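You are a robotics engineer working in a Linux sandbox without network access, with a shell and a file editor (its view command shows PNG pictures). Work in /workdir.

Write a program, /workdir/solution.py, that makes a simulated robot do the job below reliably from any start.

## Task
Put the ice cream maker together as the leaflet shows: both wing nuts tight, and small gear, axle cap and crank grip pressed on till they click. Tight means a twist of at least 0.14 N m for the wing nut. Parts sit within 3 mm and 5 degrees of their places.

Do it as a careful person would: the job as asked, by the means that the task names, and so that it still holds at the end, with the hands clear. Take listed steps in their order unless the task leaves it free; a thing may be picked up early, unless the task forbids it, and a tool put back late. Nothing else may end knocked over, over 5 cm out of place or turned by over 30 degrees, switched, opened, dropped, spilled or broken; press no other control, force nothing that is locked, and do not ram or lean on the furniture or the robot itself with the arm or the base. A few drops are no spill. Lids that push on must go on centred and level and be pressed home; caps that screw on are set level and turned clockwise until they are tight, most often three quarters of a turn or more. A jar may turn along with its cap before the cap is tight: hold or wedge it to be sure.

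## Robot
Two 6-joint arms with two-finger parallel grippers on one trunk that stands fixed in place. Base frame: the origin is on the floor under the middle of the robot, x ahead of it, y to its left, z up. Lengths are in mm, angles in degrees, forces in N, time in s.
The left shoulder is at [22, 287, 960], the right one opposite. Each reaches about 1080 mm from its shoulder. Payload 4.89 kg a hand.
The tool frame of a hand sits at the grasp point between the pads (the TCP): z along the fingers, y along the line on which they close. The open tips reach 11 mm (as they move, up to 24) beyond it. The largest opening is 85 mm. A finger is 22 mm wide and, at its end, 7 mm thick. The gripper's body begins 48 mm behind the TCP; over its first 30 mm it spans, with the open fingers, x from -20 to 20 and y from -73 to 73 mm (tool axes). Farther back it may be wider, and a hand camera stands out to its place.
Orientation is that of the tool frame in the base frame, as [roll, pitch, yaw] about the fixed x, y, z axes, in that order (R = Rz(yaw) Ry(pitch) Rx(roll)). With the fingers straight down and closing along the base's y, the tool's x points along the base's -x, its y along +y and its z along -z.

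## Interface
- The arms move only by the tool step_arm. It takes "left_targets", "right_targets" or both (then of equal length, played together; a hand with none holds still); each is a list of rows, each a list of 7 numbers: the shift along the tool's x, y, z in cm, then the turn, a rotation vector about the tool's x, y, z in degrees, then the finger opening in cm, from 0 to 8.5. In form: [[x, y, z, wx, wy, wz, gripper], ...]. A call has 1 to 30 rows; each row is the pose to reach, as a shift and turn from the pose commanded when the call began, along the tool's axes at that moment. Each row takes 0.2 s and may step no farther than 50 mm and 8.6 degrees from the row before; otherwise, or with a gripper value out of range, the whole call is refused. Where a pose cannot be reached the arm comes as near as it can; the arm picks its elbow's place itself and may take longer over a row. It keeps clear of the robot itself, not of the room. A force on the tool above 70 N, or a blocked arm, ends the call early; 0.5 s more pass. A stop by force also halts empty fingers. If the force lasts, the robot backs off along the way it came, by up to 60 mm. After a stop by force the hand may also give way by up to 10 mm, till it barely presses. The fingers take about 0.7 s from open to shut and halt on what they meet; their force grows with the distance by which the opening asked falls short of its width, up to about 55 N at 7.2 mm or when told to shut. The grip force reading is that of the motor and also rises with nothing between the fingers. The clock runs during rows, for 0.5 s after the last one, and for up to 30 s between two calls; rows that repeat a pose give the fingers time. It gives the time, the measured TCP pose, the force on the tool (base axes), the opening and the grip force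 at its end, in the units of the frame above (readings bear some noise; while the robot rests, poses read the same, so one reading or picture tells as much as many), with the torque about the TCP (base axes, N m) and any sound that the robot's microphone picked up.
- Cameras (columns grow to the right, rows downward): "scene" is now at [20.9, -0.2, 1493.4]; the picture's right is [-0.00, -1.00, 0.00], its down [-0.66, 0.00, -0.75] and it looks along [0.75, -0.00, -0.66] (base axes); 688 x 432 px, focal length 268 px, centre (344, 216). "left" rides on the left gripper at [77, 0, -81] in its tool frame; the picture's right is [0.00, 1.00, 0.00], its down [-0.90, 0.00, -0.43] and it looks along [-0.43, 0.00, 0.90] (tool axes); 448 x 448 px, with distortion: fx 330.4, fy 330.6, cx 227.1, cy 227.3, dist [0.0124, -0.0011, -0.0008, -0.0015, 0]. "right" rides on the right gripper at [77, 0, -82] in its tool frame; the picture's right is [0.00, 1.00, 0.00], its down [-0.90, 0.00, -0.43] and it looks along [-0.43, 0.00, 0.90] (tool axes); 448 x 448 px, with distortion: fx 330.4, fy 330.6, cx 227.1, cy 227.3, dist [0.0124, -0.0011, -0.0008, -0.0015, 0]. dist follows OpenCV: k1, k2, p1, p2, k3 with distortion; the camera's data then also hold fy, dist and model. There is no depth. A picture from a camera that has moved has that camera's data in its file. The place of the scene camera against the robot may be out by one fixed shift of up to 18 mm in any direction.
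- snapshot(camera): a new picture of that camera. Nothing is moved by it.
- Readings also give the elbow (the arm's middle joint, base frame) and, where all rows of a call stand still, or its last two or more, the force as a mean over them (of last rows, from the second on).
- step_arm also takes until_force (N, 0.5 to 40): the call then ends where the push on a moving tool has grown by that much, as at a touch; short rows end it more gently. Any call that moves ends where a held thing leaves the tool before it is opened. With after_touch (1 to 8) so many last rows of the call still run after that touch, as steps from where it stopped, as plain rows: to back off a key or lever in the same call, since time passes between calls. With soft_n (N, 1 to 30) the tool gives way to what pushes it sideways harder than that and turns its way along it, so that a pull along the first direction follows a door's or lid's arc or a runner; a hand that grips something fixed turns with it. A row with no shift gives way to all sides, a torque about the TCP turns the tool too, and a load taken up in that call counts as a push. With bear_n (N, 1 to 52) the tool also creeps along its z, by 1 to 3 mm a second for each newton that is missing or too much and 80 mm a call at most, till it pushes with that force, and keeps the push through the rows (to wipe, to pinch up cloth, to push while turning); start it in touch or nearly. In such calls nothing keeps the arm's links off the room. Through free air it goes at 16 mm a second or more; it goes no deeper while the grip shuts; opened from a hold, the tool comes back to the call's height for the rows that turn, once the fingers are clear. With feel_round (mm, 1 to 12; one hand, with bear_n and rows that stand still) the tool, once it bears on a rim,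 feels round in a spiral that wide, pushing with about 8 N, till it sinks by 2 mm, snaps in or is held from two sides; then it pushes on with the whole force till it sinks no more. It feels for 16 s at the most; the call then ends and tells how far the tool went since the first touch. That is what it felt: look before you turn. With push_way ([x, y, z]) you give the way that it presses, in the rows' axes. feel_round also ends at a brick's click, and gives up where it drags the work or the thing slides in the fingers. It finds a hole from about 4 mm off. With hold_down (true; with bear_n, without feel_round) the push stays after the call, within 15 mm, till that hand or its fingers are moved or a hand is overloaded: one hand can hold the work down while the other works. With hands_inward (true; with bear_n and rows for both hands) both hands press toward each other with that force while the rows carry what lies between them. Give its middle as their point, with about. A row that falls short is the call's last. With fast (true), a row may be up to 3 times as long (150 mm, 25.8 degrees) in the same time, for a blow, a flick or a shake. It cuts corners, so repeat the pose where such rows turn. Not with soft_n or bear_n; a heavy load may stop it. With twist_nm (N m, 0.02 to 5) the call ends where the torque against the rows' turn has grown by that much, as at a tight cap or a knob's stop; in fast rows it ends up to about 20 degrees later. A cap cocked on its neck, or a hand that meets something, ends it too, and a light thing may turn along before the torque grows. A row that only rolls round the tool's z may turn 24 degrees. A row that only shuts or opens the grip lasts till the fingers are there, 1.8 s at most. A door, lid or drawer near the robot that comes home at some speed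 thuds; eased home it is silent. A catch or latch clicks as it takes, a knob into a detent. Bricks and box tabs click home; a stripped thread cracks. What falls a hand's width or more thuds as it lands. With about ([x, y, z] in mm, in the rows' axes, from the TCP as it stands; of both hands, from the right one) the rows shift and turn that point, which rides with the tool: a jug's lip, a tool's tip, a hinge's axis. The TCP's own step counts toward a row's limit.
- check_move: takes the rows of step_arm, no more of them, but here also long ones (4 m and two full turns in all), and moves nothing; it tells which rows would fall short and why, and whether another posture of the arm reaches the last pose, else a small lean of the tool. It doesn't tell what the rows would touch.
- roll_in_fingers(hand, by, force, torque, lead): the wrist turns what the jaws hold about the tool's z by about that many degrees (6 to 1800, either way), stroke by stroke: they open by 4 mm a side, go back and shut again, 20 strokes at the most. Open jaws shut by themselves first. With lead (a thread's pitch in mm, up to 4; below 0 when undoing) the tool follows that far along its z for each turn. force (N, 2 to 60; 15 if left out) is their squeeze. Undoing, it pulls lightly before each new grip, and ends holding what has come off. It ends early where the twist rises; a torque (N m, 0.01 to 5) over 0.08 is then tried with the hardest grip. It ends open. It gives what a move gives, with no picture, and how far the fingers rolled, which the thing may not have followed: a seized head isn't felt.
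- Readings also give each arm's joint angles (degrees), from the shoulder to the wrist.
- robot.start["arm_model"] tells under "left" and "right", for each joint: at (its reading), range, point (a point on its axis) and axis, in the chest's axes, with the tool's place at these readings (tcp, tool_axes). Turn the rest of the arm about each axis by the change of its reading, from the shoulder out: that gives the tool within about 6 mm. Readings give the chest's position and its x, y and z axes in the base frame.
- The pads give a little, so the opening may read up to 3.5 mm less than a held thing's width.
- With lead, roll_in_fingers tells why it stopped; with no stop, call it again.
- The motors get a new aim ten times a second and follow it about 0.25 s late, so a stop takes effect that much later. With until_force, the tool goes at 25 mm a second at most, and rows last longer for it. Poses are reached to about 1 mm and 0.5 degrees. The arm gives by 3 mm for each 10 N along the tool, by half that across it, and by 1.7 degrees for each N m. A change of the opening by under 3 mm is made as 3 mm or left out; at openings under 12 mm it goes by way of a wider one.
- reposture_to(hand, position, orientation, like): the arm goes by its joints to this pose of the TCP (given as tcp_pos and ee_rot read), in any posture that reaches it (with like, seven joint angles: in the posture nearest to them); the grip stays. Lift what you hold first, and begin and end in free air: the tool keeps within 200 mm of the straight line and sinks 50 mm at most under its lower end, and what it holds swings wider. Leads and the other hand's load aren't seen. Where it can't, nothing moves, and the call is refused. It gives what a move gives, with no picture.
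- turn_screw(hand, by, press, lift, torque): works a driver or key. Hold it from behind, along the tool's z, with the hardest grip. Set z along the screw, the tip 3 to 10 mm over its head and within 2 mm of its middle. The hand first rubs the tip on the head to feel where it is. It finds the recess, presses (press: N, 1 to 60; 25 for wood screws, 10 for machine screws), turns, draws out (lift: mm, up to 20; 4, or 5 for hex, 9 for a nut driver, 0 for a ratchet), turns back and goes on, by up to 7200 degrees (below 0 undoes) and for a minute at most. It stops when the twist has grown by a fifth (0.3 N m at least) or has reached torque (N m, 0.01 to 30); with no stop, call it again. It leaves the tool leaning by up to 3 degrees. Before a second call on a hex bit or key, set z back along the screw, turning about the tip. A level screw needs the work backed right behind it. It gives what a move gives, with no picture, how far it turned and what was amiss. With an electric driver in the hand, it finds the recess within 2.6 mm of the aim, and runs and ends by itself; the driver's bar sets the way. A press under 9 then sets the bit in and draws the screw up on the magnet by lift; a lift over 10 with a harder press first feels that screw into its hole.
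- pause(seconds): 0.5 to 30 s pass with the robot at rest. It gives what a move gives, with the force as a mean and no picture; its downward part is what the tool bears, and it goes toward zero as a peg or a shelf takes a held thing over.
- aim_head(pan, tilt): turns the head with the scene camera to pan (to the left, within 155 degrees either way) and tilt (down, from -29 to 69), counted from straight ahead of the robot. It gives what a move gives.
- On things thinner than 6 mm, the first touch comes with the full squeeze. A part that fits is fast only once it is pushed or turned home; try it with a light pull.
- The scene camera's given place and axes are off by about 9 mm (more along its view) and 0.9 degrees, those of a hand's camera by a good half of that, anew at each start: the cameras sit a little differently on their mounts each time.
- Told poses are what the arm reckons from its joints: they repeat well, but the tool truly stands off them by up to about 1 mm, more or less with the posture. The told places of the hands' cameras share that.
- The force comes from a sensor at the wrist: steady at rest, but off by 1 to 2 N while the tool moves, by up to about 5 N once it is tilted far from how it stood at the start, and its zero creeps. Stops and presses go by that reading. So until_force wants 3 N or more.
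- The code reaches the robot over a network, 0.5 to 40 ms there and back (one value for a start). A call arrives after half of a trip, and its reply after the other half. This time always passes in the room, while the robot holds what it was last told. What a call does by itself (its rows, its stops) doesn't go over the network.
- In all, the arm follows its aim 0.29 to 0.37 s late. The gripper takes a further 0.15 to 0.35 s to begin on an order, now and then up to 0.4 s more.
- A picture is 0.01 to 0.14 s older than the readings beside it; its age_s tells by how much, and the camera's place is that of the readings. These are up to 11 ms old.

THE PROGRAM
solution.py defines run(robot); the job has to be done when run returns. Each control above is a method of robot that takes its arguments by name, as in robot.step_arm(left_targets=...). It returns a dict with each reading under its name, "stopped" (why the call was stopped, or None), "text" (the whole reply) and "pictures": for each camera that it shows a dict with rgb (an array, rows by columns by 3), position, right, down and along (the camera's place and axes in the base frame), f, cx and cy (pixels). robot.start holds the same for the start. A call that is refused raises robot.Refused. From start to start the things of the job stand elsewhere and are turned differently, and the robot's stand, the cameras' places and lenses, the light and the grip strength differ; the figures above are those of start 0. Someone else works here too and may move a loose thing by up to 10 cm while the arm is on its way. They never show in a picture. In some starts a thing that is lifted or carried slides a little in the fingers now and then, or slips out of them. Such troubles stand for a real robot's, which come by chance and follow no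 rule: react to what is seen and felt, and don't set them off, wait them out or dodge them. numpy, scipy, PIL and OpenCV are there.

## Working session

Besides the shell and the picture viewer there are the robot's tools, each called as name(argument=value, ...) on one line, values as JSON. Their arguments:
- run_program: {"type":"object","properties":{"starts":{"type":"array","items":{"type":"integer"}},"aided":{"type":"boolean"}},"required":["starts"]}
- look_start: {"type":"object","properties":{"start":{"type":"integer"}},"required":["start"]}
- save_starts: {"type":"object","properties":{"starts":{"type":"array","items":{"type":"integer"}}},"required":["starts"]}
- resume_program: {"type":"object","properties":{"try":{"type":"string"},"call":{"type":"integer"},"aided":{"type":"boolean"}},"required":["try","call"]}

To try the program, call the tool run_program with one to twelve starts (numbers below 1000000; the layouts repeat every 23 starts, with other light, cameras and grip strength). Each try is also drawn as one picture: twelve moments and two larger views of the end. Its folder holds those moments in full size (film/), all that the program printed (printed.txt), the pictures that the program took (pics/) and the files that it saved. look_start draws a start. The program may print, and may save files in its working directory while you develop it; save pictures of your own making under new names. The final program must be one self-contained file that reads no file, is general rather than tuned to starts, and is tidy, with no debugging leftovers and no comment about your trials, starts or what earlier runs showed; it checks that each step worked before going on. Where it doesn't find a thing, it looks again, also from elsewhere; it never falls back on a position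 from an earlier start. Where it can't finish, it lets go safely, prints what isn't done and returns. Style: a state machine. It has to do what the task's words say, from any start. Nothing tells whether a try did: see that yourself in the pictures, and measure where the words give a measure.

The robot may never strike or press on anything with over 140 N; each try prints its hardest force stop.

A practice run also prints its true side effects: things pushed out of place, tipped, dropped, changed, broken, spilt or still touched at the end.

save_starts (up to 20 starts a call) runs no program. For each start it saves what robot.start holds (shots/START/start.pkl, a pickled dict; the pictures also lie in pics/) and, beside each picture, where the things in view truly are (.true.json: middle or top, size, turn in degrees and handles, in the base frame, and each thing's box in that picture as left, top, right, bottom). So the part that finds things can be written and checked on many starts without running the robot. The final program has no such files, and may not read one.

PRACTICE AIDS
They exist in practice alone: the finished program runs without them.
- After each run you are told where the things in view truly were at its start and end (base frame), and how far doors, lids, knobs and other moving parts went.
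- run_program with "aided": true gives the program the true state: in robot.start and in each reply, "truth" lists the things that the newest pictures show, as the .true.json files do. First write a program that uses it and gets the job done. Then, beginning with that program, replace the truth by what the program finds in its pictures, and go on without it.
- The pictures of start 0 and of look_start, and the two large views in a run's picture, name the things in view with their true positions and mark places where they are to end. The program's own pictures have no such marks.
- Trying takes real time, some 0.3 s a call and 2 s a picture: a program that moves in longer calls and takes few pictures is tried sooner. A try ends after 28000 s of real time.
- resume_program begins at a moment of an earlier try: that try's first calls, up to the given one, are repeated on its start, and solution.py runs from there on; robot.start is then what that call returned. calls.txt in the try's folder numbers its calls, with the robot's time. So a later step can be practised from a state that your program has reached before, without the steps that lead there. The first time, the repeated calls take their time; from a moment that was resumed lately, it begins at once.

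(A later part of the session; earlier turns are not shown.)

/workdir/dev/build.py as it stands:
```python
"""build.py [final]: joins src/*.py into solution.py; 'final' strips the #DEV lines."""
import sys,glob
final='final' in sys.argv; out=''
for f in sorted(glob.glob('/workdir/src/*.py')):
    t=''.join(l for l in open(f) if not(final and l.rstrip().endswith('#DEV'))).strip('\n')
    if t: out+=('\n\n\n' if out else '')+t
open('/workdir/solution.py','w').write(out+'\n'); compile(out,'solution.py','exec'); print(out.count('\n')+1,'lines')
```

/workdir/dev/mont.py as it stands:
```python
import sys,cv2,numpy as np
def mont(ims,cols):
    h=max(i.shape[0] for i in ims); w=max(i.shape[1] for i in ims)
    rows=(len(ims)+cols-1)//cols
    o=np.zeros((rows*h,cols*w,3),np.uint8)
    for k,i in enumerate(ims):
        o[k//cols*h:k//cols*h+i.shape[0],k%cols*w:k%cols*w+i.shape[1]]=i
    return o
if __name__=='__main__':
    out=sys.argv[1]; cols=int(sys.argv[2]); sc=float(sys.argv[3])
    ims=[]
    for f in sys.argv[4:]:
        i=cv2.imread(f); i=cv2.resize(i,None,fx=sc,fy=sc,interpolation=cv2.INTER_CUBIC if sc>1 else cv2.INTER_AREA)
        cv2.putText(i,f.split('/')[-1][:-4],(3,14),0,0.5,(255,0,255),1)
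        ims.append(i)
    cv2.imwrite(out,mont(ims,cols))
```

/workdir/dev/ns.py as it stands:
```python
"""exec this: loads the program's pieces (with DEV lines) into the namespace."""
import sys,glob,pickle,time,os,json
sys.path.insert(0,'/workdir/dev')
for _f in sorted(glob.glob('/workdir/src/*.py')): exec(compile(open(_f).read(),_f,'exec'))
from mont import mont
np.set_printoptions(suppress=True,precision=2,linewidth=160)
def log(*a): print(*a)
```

```bash
cd /workdir && sed -i "s#glob.glob('/workdir/src/\*.py')#glob.glob(os.environ.get('SRC','/workdir/src')+'/*.py')#" dev/ns.py && export OMP_NUM_THREADS=1 && (SRC=/workdir/dev/keep/src_053 timeout 560 python3 dev/t_drop.py 1000 120 > /tmp/mc_old.txt 2>&1 & timeout 560 python3 dev/t_drop.py 1000 120 > /tmp/mc_new.txt 2>&1; wait); wc -l /tmp/mc_*.txt; paste -d'|' /tmp/mc_old.txt <(cut -d' ' -f4-7 /tmp/mc_new.txt) <(awk '{print $NF}' /tmp/mc_new.txt) | awk -F'|' '{split($1,a," "); split($2,b," "); if (a[5]!=b[2] || a[5]=="inf") print}'
```

```text
  107 /tmp/mc_new.txt
  109 /tmp/mc_old.txt
  216 total
1001 20 nut price 14.7 w 34.0 abs [807. 245. 764.] rel [-33. 295.] tilt 121 21s|price 15.8 w 34.0|22s
1008 8 can price 8.8 w 80.0 abs [933. 182. 802.] rel [ 42. 133.] tilt 90 7s|price 8.1 w 80.0|14s
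1013 3 nut price 17.6 w 34.0 abs [672. 225. 758.] rel [-218.  275.] tilt 148 18s|price 19.8 w 33|18s
1020 19 can price 7.7 w 80.0 abs [816. 161. 801.] rel [-24. 161.] tilt 90 8s|price 7.2 w 80.0|16s
1047 3 bridge price 16.8 w 26.0 abs [ 846. -267.  766.] rel [ -45. -217.] tilt 160 32s|price 17.1 w 26.0|34s
1048 16 nut price 18.4 w 34.0 abs [819. 124. 767.] rel [-21. 174.] tilt 148 23s|price 19.3 w 33|22s
1061 22 nut price 14.8 w 34.0 abs [755. 164. 765.] rel [-86.  64.] tilt 121 20s|price 16.3 w 34.0|22s
1068 1 can price 7.7 w 80.0 abs [801. 162. 801.] rel [-39. 163.] tilt 90 8s|price 6.9 w 80.0|17s
1072 18 nut price inf w 14 abs [757. 144. 766.] rel [-84.  45.] tilt 90 13s|price inf w 14|13s
1085 12 nut price 24.4 w 16.0 abs [894. 149. 767.] rel [  5. 149.] tilt 148 21s|price 23.7 w 16.0|21s
1095 0 bridge price 19.2 w 30.0 abs [1004. -301.  757.] rel [ 163. -251.] tilt 160 23s|price 20.5 w 30.0|25s
1096 12 nut price 30.0 w 14.0 abs [979. 105. 768.] rel [ 90. 104.] tilt 180 14s|price 29.3 w 14.0|16s
1097 1 nut price 11.9 w 24.0 abs [768. 225. 766.] rel [-73. 225.] tilt 90 19s|price 14.4 w 10.0|21s
1107 17 bridge price 16.4 w 26.5 abs [ 806. -241.  767.] rel [ -35. -142.] tilt 160 38s||
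1108 19 nut price 13.2 w 9.2 abs [803. 132. 766.] rel [-37. 132.] tilt 90 6s||
```

```bash
cd /workdir && python3 dev/build.py && python3 dev/dry.py 3 2>&1 | tail -2; python3 dev/build.py final && python3 dev/lint.py; cp solution.py dev/keep/final_058.py; rm -rf dev/keep/src_058; cp -r src dev/keep/src_058; diff dev/keep/final_053.py solution.py | grep -c '^[<>]'; awk 'length>120' solution.py | wc -l
```

```text
2175 lines
The ice cream maker is put together.
3 time 822.6 calls 439 cpu 38 hops 14 []
2124 lines
47
0
```

run_program(starts=[324,325,326,327,328,329,330,331,332,333,334,335])

```text
start 324: the program ran to its end; ended at 1190 s after 535 calls; force stops 0; side effects: none; picture: runs/058_start324/film.png
truly, at the start (base frame, mm): cream can middle [920.0, 70.0, 798.0], turned -90.0 degrees; dasher middle [775.0, 70.0, 820.0], turned -90.0 degrees; can cover middle [920.0, 190.0, 770.0], turned -90.0 degrees; gear bridge middle [931.0, -354.0, 786.0], turned 103.0 degrees; flanged bush middle [897.0, 278.0, 767.0], turned -171.0 degrees; wheel spacer middle [800.0, 315.0, 763.0], turned 24.0 degrees; crank wheel middle [765.0, -280.0, 774.0], turned -90.0 degrees; wing nut middle [730.0, 109.0, 766.0], turned -151.0 degrees; wing nut middle [664.0, 291.0, 756.0], turned 34.0 degrees; small gear middle [812.0, -361.0, 764.0], turned -62.0 degrees; axle cap middle [730.0, -385.0, 767.0], turned -90.0 degrees; crank grip middle [760.0, -455.0, 777.0], turned -90.0 degrees; ice cream maker work board middle [840.0, -100.0, 774.0], turned -90.0 degrees
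truly, at the end (base frame, mm): cream can middle [892.0, -98.0, 810.0], turned -62.0 degrees; dasher middle [892.0, -98.0, 835.0], turned -85.0 degrees; can cover middle [892.0, -98.0, 854.0], turned -62.0 degrees; gear bridge middle [913.0, -97.0, 886.0], turned -90.0 degrees; flanged bush middle [892.0, -97.0, 876.0], turned -117.0 degrees; wheel spacer middle [948.0, -97.0, 880.0], turned 48.0 degrees; crank wheel middle [948.0, -97.0, 900.0], turned -90.0 degrees; wing nut middle [891.0, -25.0, 885.0], turned -30.0 degrees; wing nut middle [891.0, -172.0, 885.0], turned 73.0 degrees; small gear middle [892.0, -98.0, 890.0], turned -162.0 degrees; axle cap middle [948.0, -97.0, 904.0], turned 145.0 degrees; crank grip middle [979.0, -97.0, 913.0], turned 176.0 degrees
truly, parts that move: kitchen scale tare button slides from 0 (shut) to 2 (open) mm: -0 at the start, -0 to -0 on the way, -0 at the end
The left wing nut has borne 0.24 N m.
The right wing nut has borne 0.26 N m.
The ice cream maker is put together.

start 325: the program ran to its end; ended at 1107 s after 518 calls; force stops 0; side effects: none; picture: runs/058_start325/film.png
truly, at the start (base frame, mm): cream can middle [920.0, 120.0, 798.0], turned -90.0 degrees; dasher middle [775.0, 120.0, 820.0], turned -90.0 degrees; can cover middle [920.0, 240.0, 770.0], turned -90.0 degrees; gear bridge middle [947.0, -342.0, 782.0], turned -152.0 degrees; flanged bush middle [812.0, 394.0, 761.0], turned 2.0 degrees; wheel spacer middle [897.0, 345.0, 763.0], turned 112.0 degrees; crank wheel middle [751.0, -245.0, 774.0], turned 61.0 degrees; wing nut middle [739.0, 96.0, 766.0], turned -25.0 degrees; wing nut middle [680.0, 163.0, 759.0], turned 117.0 degrees; small gear middle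 [888.0, -433.0, 764.0], turned -129.0 degrees; axle cap middle [730.0, -335.0, 767.0], turned -90.0 degrees; crank grip middle [764.0, -394.0, 770.0], turned -54.0 degrees; ice cream maker work board middle [840.0, -50.0, 774.0], turned -90.0 degrees; ice cream maker tub middle [890.0, -50.0, 824.0], turned -90.0 degrees
truly, at the end (base frame, mm): cream can middle [891.0, -53.0, 810.0], turned -64.0 degrees; dasher middle [892.0, -52.0, 835.0], turned -90.0 degrees; can cover middle [892.0, -52.0, 854.0], turned -59.0 degrees; gear bridge middle [913.0, -53.0, 886.0], turned -91.0 degrees; flanged bush middle [892.0, -52.0, 876.0], turned -157.0 degrees; wheel spacer middle [948.0, -54.0, 880.0], turned 170.0 degrees; crank wheel middle [948.0, -54.0, 900.0], turned -91.0 degrees; wing nut middle [892.0, 21.0, 885.0], turned 9.0 degrees; wing nut middle [890.0, -126.0, 885.0], turned 23.0 degrees; small gear middle [892.0, -52.0, 890.0], turned -127.0 degrees; axle cap middle [948.0, -54.0, 904.0], turned 118.0 degrees; crank grip middle [979.0, -54.0, 913.0], turned -79.0 degrees
truly, parts that move: salad spinner crank turns from 0 (shut) to 360 (open) degrees: 0 at the start, 0 to 0 on the way, 0 at the end; kitchen scale tare button slides from 0 (shut) to 2 (open) mm: -0 at the start, -0 to -0 on the way, -0 at the end
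Setback (can cover): the part is not in the hand
The left wing nut has borne 0.27 N m.
The right wing nut has borne 0.28 N m.
The ice cream maker is put together.

start 326: the program ran to its end; ended at 1045 s after 478 calls; force stops 0; side effects: none; picture: runs/058_start326/film.png
truly, at the start (base frame, mm): cream can middle [837.0, 172.0, 798.0], turned 26.0 degrees; dasher middle [725.0, 170.0, 820.0], turned -90.0 degrees; can cover middle [870.0, 290.0, 770.0], turned -90.0 degrees; gear bridge middle [861.0, -230.0, 786.0], turned -90.0 degrees; flanged bush middle [791.0, 411.0, 767.0], turned 78.0 degrees; wheel spacer middle [882.0, 378.0, 763.0], turned 116.0 degrees; crank wheel middle [715.0, -180.0, 774.0], turned -90.0 degrees; wing nut middle [728.0, 88.0, 766.0], turned -145.0 degrees; wing nut middle [644.0, 173.0, 768.0], turned -49.0 degrees; small gear middle [833.0, -382.0, 764.0], turned -162.0 degrees; axle cap middle [680.0, -285.0, 767.0], turned -90.0 degrees; crank grip middle [700.0, -329.0, 770.0], turned 176.0 degrees; ice cream maker work board middle [790.0, 0.0, 774.0], turned -90.0 degrees; ice cream maker tub middle [840.0, 0.0, 824.0], turned -90.0 degrees
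truly, at the end (base frame, mm): cream can middle [839.0, -1.0, 810.0], turned 64.0 degrees; dasher middle [840.0, -1.0, 835.0], turned 88.0 degrees; can cover middle [840.0, -1.0, 854.0], turned -4.0 degrees; gear bridge middle [861.0, -1.0, 886.0], turned -90.0 degrees; flanged bush middle [840.0, -1.0, 876.0], turned 169.0 degrees; wheel spacer middle [896.0, -1.0, 880.0], turned -162.0 degrees; crank wheel middle [896.0, -1.0, 900.0], turned -89.0 degrees; wing nut middle [840.0, 73.0, 885.0], turned 59.0 degrees; wing nut middle [839.0, -74.0, 885.0], turned -136.0 degrees; small gear middle [840.0, -1.0, 890.0], turned 90.0 degrees; axle cap middle [897.0, -1.0, 904.0], turned 110.0 degrees; crank grip middle [927.0, 0.0, 913.0], turned -152.0 degrees
The left wing nut has borne 0.26 N m.
The right wing nut has borne 0.25 N m.
The ice cream maker is put together.

start 327: the program ran to its end; ended at 1192 s after 579 calls; force stops 0; side effects: none; picture: runs/058_start327/film.png
truly, at the start (base frame, mm): cream can middle [832.0, 148.0, 798.0], turned -19.0 degrees; dasher middle [725.0, 120.0, 820.0], turned -90.0 degrees; can cover middle [877.0, 336.0, 770.0], turned -125.0 degrees; gear bridge middle [863.0, -255.0, 787.0], turned 94.0 degrees; flanged bush middle [752.0, 207.0, 767.0], turned -7.0 degrees; wheel spacer middle [783.0, 328.0, 763.0], turned -114.0 degrees; crank wheel middle [715.0, -230.0, 774.0], turned -90.0 degrees; wing nut middle [734.0, 32.0, 766.0], turned -137.0 degrees; wing nut middle [628.0, 213.0, 761.0], turned 8.0 degrees; small gear middle [873.0, -385.0, 764.0], turned -138.0 degrees; axle cap middle [665.0, -328.0, 767.0], turned -73.0 degrees; crank grip middle [690.0, -407.0, 770.0], turned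 89.0 degrees; ice cream maker work board middle [790.0, -50.0, 774.0], turned -90.0 degrees; ice cream maker tub middle [840.0, -50.0, 824.0], turned -90.0 degrees
truly, at the end (base frame, mm): cream can middle [840.0, -49.0, 810.0], turned 29.0 degrees; dasher middle [840.0, -48.0, 835.0], turned 86.0 degrees; can cover middle [840.0, -48.0, 854.0], turned -77.0 degrees; gear bridge middle [862.0, -50.0, 886.0], turned -94.0 degrees; flanged bush middle [841.0, -48.0, 876.0], turned 79.0 degrees; wheel spacer middle [897.0, -51.0, 880.0], turned 6.0 degrees; crank wheel middle [897.0, -52.0, 900.0], turned -93.0 degrees; wing nut middle [845.0, 25.0, 885.0], turned 142.0 degrees; wing nut middle [835.0, -122.0, 885.0], turned -169.0 degrees; small gear middle [840.0, -48.0, 890.0], turned -130.0 degrees; crank grip middle [928.0, -53.0, 913.0], turned 148.0 degrees
Setback (gear bridge): the part is out of place
Setback (gear bridge): the part is out of place
Setback (gear bridge): the part is out of place
Setback (gear bridge): the part is out of place
Setback (gear bridge): the part is out of place
The left wing nut has borne 0.30 N m.
The right wing nut has borne 0.25 N m.
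The ice cream maker is put together.

start 328: the program ran to its end; ended at 1290 s after 581 calls; force stops 0; side effects: none; picture: runs/058_start328/film.png
truly, at the start (base frame, mm): cream can middle [891.0, 204.0, 798.0], turned -166.0 degrees; dasher middle [775.0, 220.0, 820.0], turned -90.0 degrees; can cover middle [916.0, 435.0, 770.0], turned -130.0 degrees; gear bridge middle [911.0, -180.0, 786.0], turned -90.0 degrees; flanged bush middle [905.0, 318.0, 767.0], turned -40.0 degrees; wheel spacer middle [815.0, 415.0, 763.0], turned 12.0 degrees; crank wheel middle [793.0, -104.0, 774.0], turned -16.0 degrees; wing nut middle [964.0, 334.0, 766.0], turned -177.0 degrees; wing nut middle [680.0, 407.0, 757.0], turned -96.0 degrees; small gear middle [841.0, -326.0, 764.0], turned -1.0 degrees; axle cap middle [710.0, -273.0, 767.0], turned -19.0 degrees; crank grip middle [781.0, -202.0, 770.0], turned 18.0 degrees; ice cream maker work board middle [840.0, 50.0, 774.0], turned -90.0 degrees; ice cream maker tub middle [890.0, 50.0, 824.0], turned -90.0 degrees
truly, at the end (base frame, mm): cream can middle [891.0, 48.0, 810.0], turned -135.0 degrees; dasher middle [892.0, 48.0, 835.0], turned 89.0 degrees; can cover middle [892.0, 48.0, 854.0], turned -70.0 degrees; gear bridge middle [913.0, 47.0, 886.0], turned -91.0 degrees; flanged bush middle [892.0, 48.0, 876.0], turned 176.0 degrees; crank wheel middle [948.0, 47.0, 900.0], turned -91.0 degrees; wing nut middle [891.0, -26.0, 885.0], turned -60.0 degrees; wing nut middle [892.0, 121.0, 885.0], turned -47.0 degrees; small gear middle [892.0, 48.0, 890.0], turned -55.0 degrees; axle cap middle [948.0, 47.0, 904.0], turned 46.0 degrees; crank grip middle [979.0, 46.0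, 913.0], turned 123.0 degrees
Setback (can cover): the part is not in the hand
The left wing nut has borne 0.25 N m.
The right wing nut has borne 0.38 N m.
Setback (flanged bush): the part has slipped out of the hand
Setback (flanged bush): the part has slipped out of the hand
The ice cream maker is put together.

start 329: the program ran to its end; ended at 1121 s after 529 calls; force stops 0; side effects: none; picture: runs/058_start329/film.png
truly, at the start (base frame, mm): cream can middle [899.0, 158.0, 798.0], turned -24.0 degrees; dasher middle [725.0, 170.0, 820.0], turned -90.0 degrees; can cover middle [892.0, 381.0, 770.0], turned -101.0 degrees; gear bridge middle [852.0, -286.0, 786.0], turned 56.0 degrees; flanged bush middle [805.0, 441.0, 758.0], turned -104.0 degrees; wheel spacer middle [711.0, 389.0, 763.0], turned 123.0 degrees; crank wheel middle [680.0, -126.0, 774.0], turned -17.0 degrees; wing nut middle [954.0, 276.0, 757.0], turned 122.0 degrees; wing nut middle [628.0, 244.0, 761.0], turned -173.0 degrees; small gear middle [745.0, -290.0, 764.0], turned -90.0 degrees; axle cap middle [680.0, -285.0, 767.0], turned -90.0 degrees; crank grip middle [730.0, -368.0, 770.0], turned -32.0 degrees; ice cream maker work board middle [790.0, 0.0, 774.0], turned -90.0 degrees; ice cream maker tub middle [840.0, 0.0, 824.0], turned -90.0 degrees
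truly, at the end (base frame, mm): cream can middle [839.0, 3.0, 810.0], turned -23.0 degrees; dasher middle [839.0, 3.0, 835.0], turned 88.0 degrees; can cover middle [840.0, 3.0, 854.0], turned -15.0 degrees; gear bridge middle [861.0, 2.0, 886.0], turned -93.0 degrees; flanged bush middle [840.0, 3.0, 876.0], turned -55.0 degrees; wheel spacer middle [896.0, 0.0, 880.0], turned -114.0 degrees; crank wheel middle [896.0, 0.0, 900.0], turned -92.0 degrees; wing nut middle [836.0, -71.0, 885.0], turned -35.0 degrees; wing nut middle [843.0, 76.0, 885.0], turned 168.0 degrees; small gear middle [840.0, 3.0, 890.0], turned 159.0 degrees; axle cap middle [896.0, 0.0, 904.0], turned 65.0 degrees; crank grip middle [927.0, -1.0, 913.0], turned -126.0 degrees
truly, parts that move: kitchen scale tare button slides from 0 (shut) to 2 (open) mm: -0 at the start, -0 to -0 on the way, -0 at the end
The left wing nut has borne 0.28 N m.
Setback (right wing nut): the part has moved
Setback (right wing nut): the part is not where it was
Setback (right wing nut): the part has slipped out of the hand
The right wing nut has borne 0.40 N m.
The ice cream maker is put together.

start 330: the program ran to its end; ended at 1160 s after 526 calls; force stops 0; side effects: none; picture: runs/058_start330/film.png
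truly, at the start (base frame, mm): cream can middle [964.0, 231.0, 798.0], turned 69.0 degrees; dasher middle [775.0, 220.0, 820.0], turned -90.0 degrees; can cover middle [827.0, 473.0, 769.0], turned 179.0 degrees; gear bridge middle [952.0, -245.0, 781.0], turned -163.0 degrees; flanged bush middle [887.0, 338.0, 767.0], turned -13.0 degrees; wheel spacer middle [931.0, 379.0, 763.0], turned 44.0 degrees; crank wheel middle [738.0, -1.0, 774.0], turned 121.0 degrees; wing nut middle [826.0, 204.0, 766.0], turned -111.0 degrees; wing nut middle [681.0, 417.0, 758.0], turned -80.0 degrees; small gear middle [887.0, -332.0, 764.0], turned 109.0 degrees; axle cap middle [714.0, -216.0, 767.0], turned -14.0 degrees; crank grip middle [771.0, -268.0, 770.0], turned -46.0 degrees
truly, at the end (base frame, mm): cream can middle [891.0, 50.0, 810.0], turned 57.0 degrees; dasher middle [891.0, 50.0, 835.0], turned 88.0 degrees; can cover middle [892.0, 50.0, 854.0], turned 97.0 degrees; gear bridge middle [913.0, 50.0, 886.0], turned -91.0 degrees; flanged bush middle [892.0, 50.0, 876.0], turned -30.0 degrees; crank wheel middle [948.0, 49.0, 900.0], turned -91.0 degrees; wing nut middle [893.0, 124.0, 885.0], turned -53.0 degrees; wing nut middle [890.0, -23.0, 885.0], turned -45.0 degrees; small gear middle [892.0, 50.0, 890.0], turned 89.0 degrees; axle cap middle [948.0, 49.0, 904.0], turned 74.0 degrees; crank grip middle [979.0, 49.0, 913.0], turned -141.0 degrees
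truly, parts that move: salad spinner crank turns from 0 (shut) to 360 (open) degrees: 0 at the start, 0 to 0 on the way, 0 at the end; kitchen scale tare button slides from 0 (shut) to 2 (open) mm: -0 at the start, -0 to -0 on the way, -0 at the end
The left wing nut has borne 0.27 N m.
The right wing nut has borne 0.28 N m.
The ice cream maker is put together.

start 331: the program ran to its end; ended at 1026 s after 495 calls; force stops 0; side effects: none; picture: runs/058_start331/film.png
truly, at the start (base frame, mm): cream can middle [812.0, 108.0, 798.0], turned -102.0 degrees; dasher middle [725.0, 120.0, 820.0], turned -90.0 degrees; can cover middle [891.0, 293.0, 770.0], turned 45.0 degrees; gear bridge middle [880.0, -256.0, 787.0], turned -145.0 degrees; flanged bush middle [770.0, 268.0, 767.0], turned 149.0 degrees; wheel spacer middle [721.0, 397.0, 754.0], turned 13.0 degrees; crank wheel middle [686.0, -204.0, 774.0], turned -99.0 degrees; wing nut middle [920.0, 157.0, 766.0], turned -173.0 degrees; wing nut middle [674.0, 335.0, 766.0], turned -63.0 degrees; small gear middle [777.0, -402.0, 764.0], turned 116.0 degrees; axle cap middle [680.0, -335.0, 767.0], turned -90.0 degrees; crank grip middle [728.0, -325.0, 770.0], turned 30.0 degrees
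truly, at the end (base frame, mm): cream can middle [843.0, -50.0, 810.0], turned -47.0 degrees; dasher middle [843.0, -50.0, 835.0], turned 87.0 degrees; can cover middle [843.0, -51.0, 854.0], turned 86.0 degrees; gear bridge middle [864.0, -52.0, 886.0], turned -92.0 degrees; flanged bush middle [843.0, -50.0, 876.0], turned -100.0 degrees; wheel spacer middle [899.0, -53.0, 880.0], turned -112.0 degrees; crank wheel middle [899.0, -53.0, 900.0], turned -93.0 degrees; wing nut middle [839.0, -123.0, 885.0], turned 84.0 degrees; wing nut middle [845.0, 24.0, 885.0], turned -4.0 degrees; small gear middle [843.0, -50.0, 890.0], turned 124.0 degrees; crank grip middle [930.0, -55.0, 913.0], turned 121.0 degrees
The left wing nut has borne 0.25 N m.
The right wing nut has borne 0.30 N m.
The ice cream maker is put together.

start 332: the program ran to its end; ended at 1293 s after 569 calls; force stops 0; side effects: none; picture: runs/058_start332/film.png
truly, at the start (base frame, mm): cream can middle [932.0, 305.0, 798.0], turned -83.0 degrees; dasher middle [725.0, 270.0, 820.0], turned -90.0 degrees; can cover middle [852.0, 484.0, 770.0], turned -10.0 degrees; gear bridge middle [887.0, -142.0, 786.0], turned -25.0 degrees; flanged bush middle [867.0, 394.0, 767.0], turned -61.0 degrees; wheel spacer middle [756.0, 476.0, 763.0], turned -176.0 degrees; crank wheel middle [694.0, -38.0, 774.0], turned -105.0 degrees; wing nut middle [950.0, 393.0, 757.0], turned -17.0 degrees; wing nut middle [651.0, 443.0, 766.0], turned 83.0 degrees; small gear middle [840.0, -271.0, 764.0], turned -18.0 degrees; axle cap middle [666.0, -124.0, 767.0], turned -35.0 degrees; crank grip middle [709.0, -221.0, 770.0], turned -94.0 degrees; ice cream maker work board middle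 [790.0, 100.0, 774.0], turned -90.0 degrees; ice cream maker tub middle [840.0, 100.0, 824.0], turned -90.0 degrees
truly, at the end (base frame, mm): cream can middle [842.0, 99.0, 810.0], turned -85.0 degrees; dasher middle [842.0, 99.0, 835.0], turned 87.0 degrees; can cover middle [843.0, 99.0, 854.0], turned -9.0 degrees; gear bridge middle [864.0, 98.0, 886.0], turned -92.0 degrees; flanged bush middle [843.0, 99.0, 876.0], turned -70.0 degrees; crank wheel middle [899.0, 97.0, 900.0], turned -92.0 degrees; wing nut middle [840.0, 25.0, 885.0], turned 144.0 degrees; wing nut middle [845.0, 172.0, 885.0], turned -91.0 degrees; small gear middle [842.0, 99.0, 890.0], turned 88.0 degrees; axle cap middle [899.0, 97.0, 904.0], turned -28.0 degrees; crank grip middle [930.0, 96.0, 913.0], turned -111.0 degrees
truly, parts that move: salad spinner crank turns from 0 (shut) to 360 (open) degrees: 0 at the start, 0 to 0 on the way, 0 at the end; kitchen scale tare button slides from 0 (shut) to 2 (open) mm: -0 at the start, -0 to -0 on the way, -0 at the end
The left wing nut has borne 0.26 N m.
Setback (right wing nut): the part is not in the hand
The right wing nut has borne 0.27 N m.
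Setback (wheel spacer): the part is not in the hand
The ice cream maker is put together.

start 333: the program ran to its end; ended at 1180 s after 534 calls; force stops 0; side effects: none; picture: runs/058_start333/film.png
truly, at the start (base frame, mm): cream can middle [920.0, 220.0, 798.0], turned -90.0 degrees; dasher middle [775.0, 220.0, 820.0], turned -90.0 degrees; can cover middle [912.0, 444.0, 770.0], turned -161.0 degrees; gear bridge middle [911.0, -180.0, 786.0], turned -90.0 degrees; flanged bush middle [924.0, 335.0, 767.0], turned -174.0 degrees; wheel spacer middle [819.0, 374.0, 763.0], turned -173.0 degrees; crank wheel middle [785.0, -120.0, 774.0], turned 78.0 degrees; wing nut middle [809.0, 235.0, 766.0], turned 36.0 degrees; wing nut middle [745.0, 450.0, 766.0], turned -4.0 degrees; small gear middle [821.0, -265.0, 764.0], turned -123.0 degrees; axle cap middle [721.0, -272.0, 767.0], turned -90.0 degrees; crank grip middle [768.0, -294.0, 770.0], turned 148.0 degrees; ice cream maker work board middle [840.0, 50.0, 774.0], turned -90.0 degrees; ice cream maker tub middle [890.0, 50.0, 824.0], turned -90.0 degrees
truly, at the end (base frame, mm): cream can middle [890.0, 50.0, 810.0], turned -70.0 degrees; dasher middle [891.0, 50.0, 835.0], turned 90.0 degrees; can cover middle [891.0, 51.0, 854.0], turned -132.0 degrees; gear bridge middle [912.0, 50.0, 886.0], turned -90.0 degrees; flanged bush middle [891.0, 51.0, 876.0], turned 172.0 degrees; crank wheel middle [947.0, 50.0, 900.0], turned -91.0 degrees; wing nut middle [890.0, -23.0, 885.0], turned 166.0 degrees; wing nut middle [890.0, 124.0, 885.0], turned 61.0 degrees; small gear middle [890.0, 51.0, 890.0], turned 162.0 degrees; axle cap middle [947.0, 50.0, 904.0],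 turned -45.0 degrees; crank grip middle [978.0, 49.0, 913.0], turned -147.0 degrees
The left wing nut has borne 0.24 N m.
The right wing nut has borne 0.25 N m.
The ice cream maker is put together.

start 334: the program ran to its end; ended at 1098 s after 521 calls; force stops 0; side effects: none; picture: runs/058_start334/film.png
truly, at the start (base frame, mm): cream can middle [920.0, 170.0, 798.0], turned -90.0 degrees; dasher middle [775.0, 170.0, 820.0], turned -90.0 degrees; can cover middle [920.0, 290.0, 770.0], turned -90.0 degrees; gear bridge middle [916.0, -319.0, 783.0], turned -116.0 degrees; flanged bush middle [894.0, 395.0, 767.0], turned -12.0 degrees; wheel spacer middle [823.0, 394.0, 763.0], turned 37.0 degrees; crank wheel middle [730.0, -130.0, 774.0], turned -133.0 degrees; wing nut middle [723.0, 260.0, 766.0], turned 165.0 degrees; small gear middle [811.0, -303.0, 764.0], turned 149.0 degrees; axle cap middle [711.0, -231.0, 767.0], turned -133.0 degrees; crank grip middle [760.0, -355.0, 777.0], turned -90.0 degrees
truly, at the end (base frame, mm): cream can middle [889.0, 1.0, 810.0], turned -73.0 degrees; dasher middle [889.0, 2.0, 835.0], turned -91.0 degrees; can cover middle [890.0, 2.0, 854.0], turned -55.0 degrees; gear bridge middle [911.0, 2.0, 886.0], turned -90.0 degrees; flanged bush middle [889.0, 2.0, 876.0], turned 40.0 degrees; crank wheel middle [946.0, 2.0, 900.0], turned -88.0 degrees; wing nut middle [889.0, -72.0, 885.0], turned -62.0 degrees; wing nut middle [889.0, 75.0, 885.0], turned -120.0 degrees; small gear middle [889.0, 2.0, 890.0], turned 54.0 degrees; axle cap middle [946.0, 2.0, 904.0], turned 76.0 degrees; crank grip middle [977.0, 3.0, 913.0], turned 136.0 degrees
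truly, parts that move: salad spinner crank turns from 0 (shut) to 360 (open) degrees: 0 at the start, 0 to 0 on the way, 0 at the end; kitchen scale tare button slides from 0 (shut) to 2 (open) mm: -0 at the start, -0 to -0 on the way, -0 at the end
The left wing nut has borne 0.29 N m.
The right wing nut has borne 0.25 N m.
The ice cream maker is put together.

start 335: the program ran to its end; ended at 1023 s after 499 calls; force stops 0; side effects: none; picture: runs/058_start335/film.png
truly, at the start (base frame, mm): cream can middle [938.0, 321.0, 798.0], turned 114.0 degrees; dasher middle [725.0, 270.0, 820.0], turned -90.0 degrees; can cover middle [865.0, 501.0, 770.0], turned 92.0 degrees; gear bridge middle [824.0, -230.0, 783.0], turned 88.0 degrees; flanged bush middle [739.0, 403.0, 767.0], turned -73.0 degrees; wheel spacer middle [788.0, 532.0, 754.0], turned 66.0 degrees; crank wheel middle [691.0, -83.0, 774.0], turned 141.0 degrees; wing nut middle [688.0, 308.0, 766.0], turned -164.0 degrees; wing nut middle [655.0, 424.0, 766.0], turned 140.0 degrees; small gear middle [944.0, -167.0, 763.0], turned -5.0 degrees; axle cap middle [680.0, -185.0, 767.0], turned -90.0 degrees; crank grip middle [689.0, 24.0, 770.0], turned 35.0 degrees; ice cream maker tub middle [840.0, 100.0, 824.0], turned -90.0 degrees; ice cream maker work board middle [790.0, 100.0, 774.0], turned -90.0 degrees
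truly, at the end (base frame, mm): cream can middle [841.0, 98.0, 810.0], turned 100.0 degrees; dasher middle [841.0, 98.0, 835.0], turned 90.0 degrees; can cover middle [841.0, 98.0, 854.0], turned 68.0 degrees; gear bridge middle [862.0, 97.0, 886.0], turned -90.0 degrees; flanged bush middle [841.0, 98.0, 876.0], turned -74.0 degrees; wheel spacer middle [897.0, 97.0, 880.0], turned -30.0 degrees; crank wheel middle [897.0, 97.0, 900.0], turned -93.0 degrees; wing nut middle [841.0, 24.0, 885.0], turned -36.0 degrees; wing nut middle [841.0, 171.0, 885.0], turned -96.0 degrees; small gear middle [841.0, 99.0, 890.0], turned 18.0 degrees; axle cap middle [898.0, 97.0, 904.0], turned -78.0 degrees; crank grip middle [928.0, 95.0, 913.0], turned 109.0 degrees
truly, parts that move: kitchen scale tare button slides from 0 (shut) to 2 (open) mm: -0 at the start, -0 to -0 on the way, -0 at the end
The left wing nut has borne 0.28 N m.
The right wing nut has borne 0.26 N m.
The ice cream maker is put together.
```

```bash
cd /workdir; cat dev/ends.py; python3 dev/ends.py '058_*'
```

```text
"""ends.py GLOB: the last two hand pictures of each try -> /tmp/e.png"""
import sys,glob,os
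from PIL import Image, ImageDraw
runs=sorted(glob.glob('/workdir/runs/'+sys.argv[1])); S=300; C=6
im=Image.new('RGB',(S*C,S*((2*len(runs)+C-1)//C)))
for i,r in enumerate(runs):
    ps=sorted(glob.glob(r+'/pics/*.png'),key=lambda p:int(os.path.basename(p).split('_')[0]))[-2:]
    for j,p in enumerate(ps):
        t=Image.open(p).convert('RGB').rotate(180).crop((54,54,394,394)).resize((S,S),Image.LANCZOS); ImageDraw.Draw(t).text((3,3),r[-3:],fill='yellow')
        k=2*i+j; im.paste(t,(k%C*S,k//C*S))
im.save('/tmp/e.png')
```

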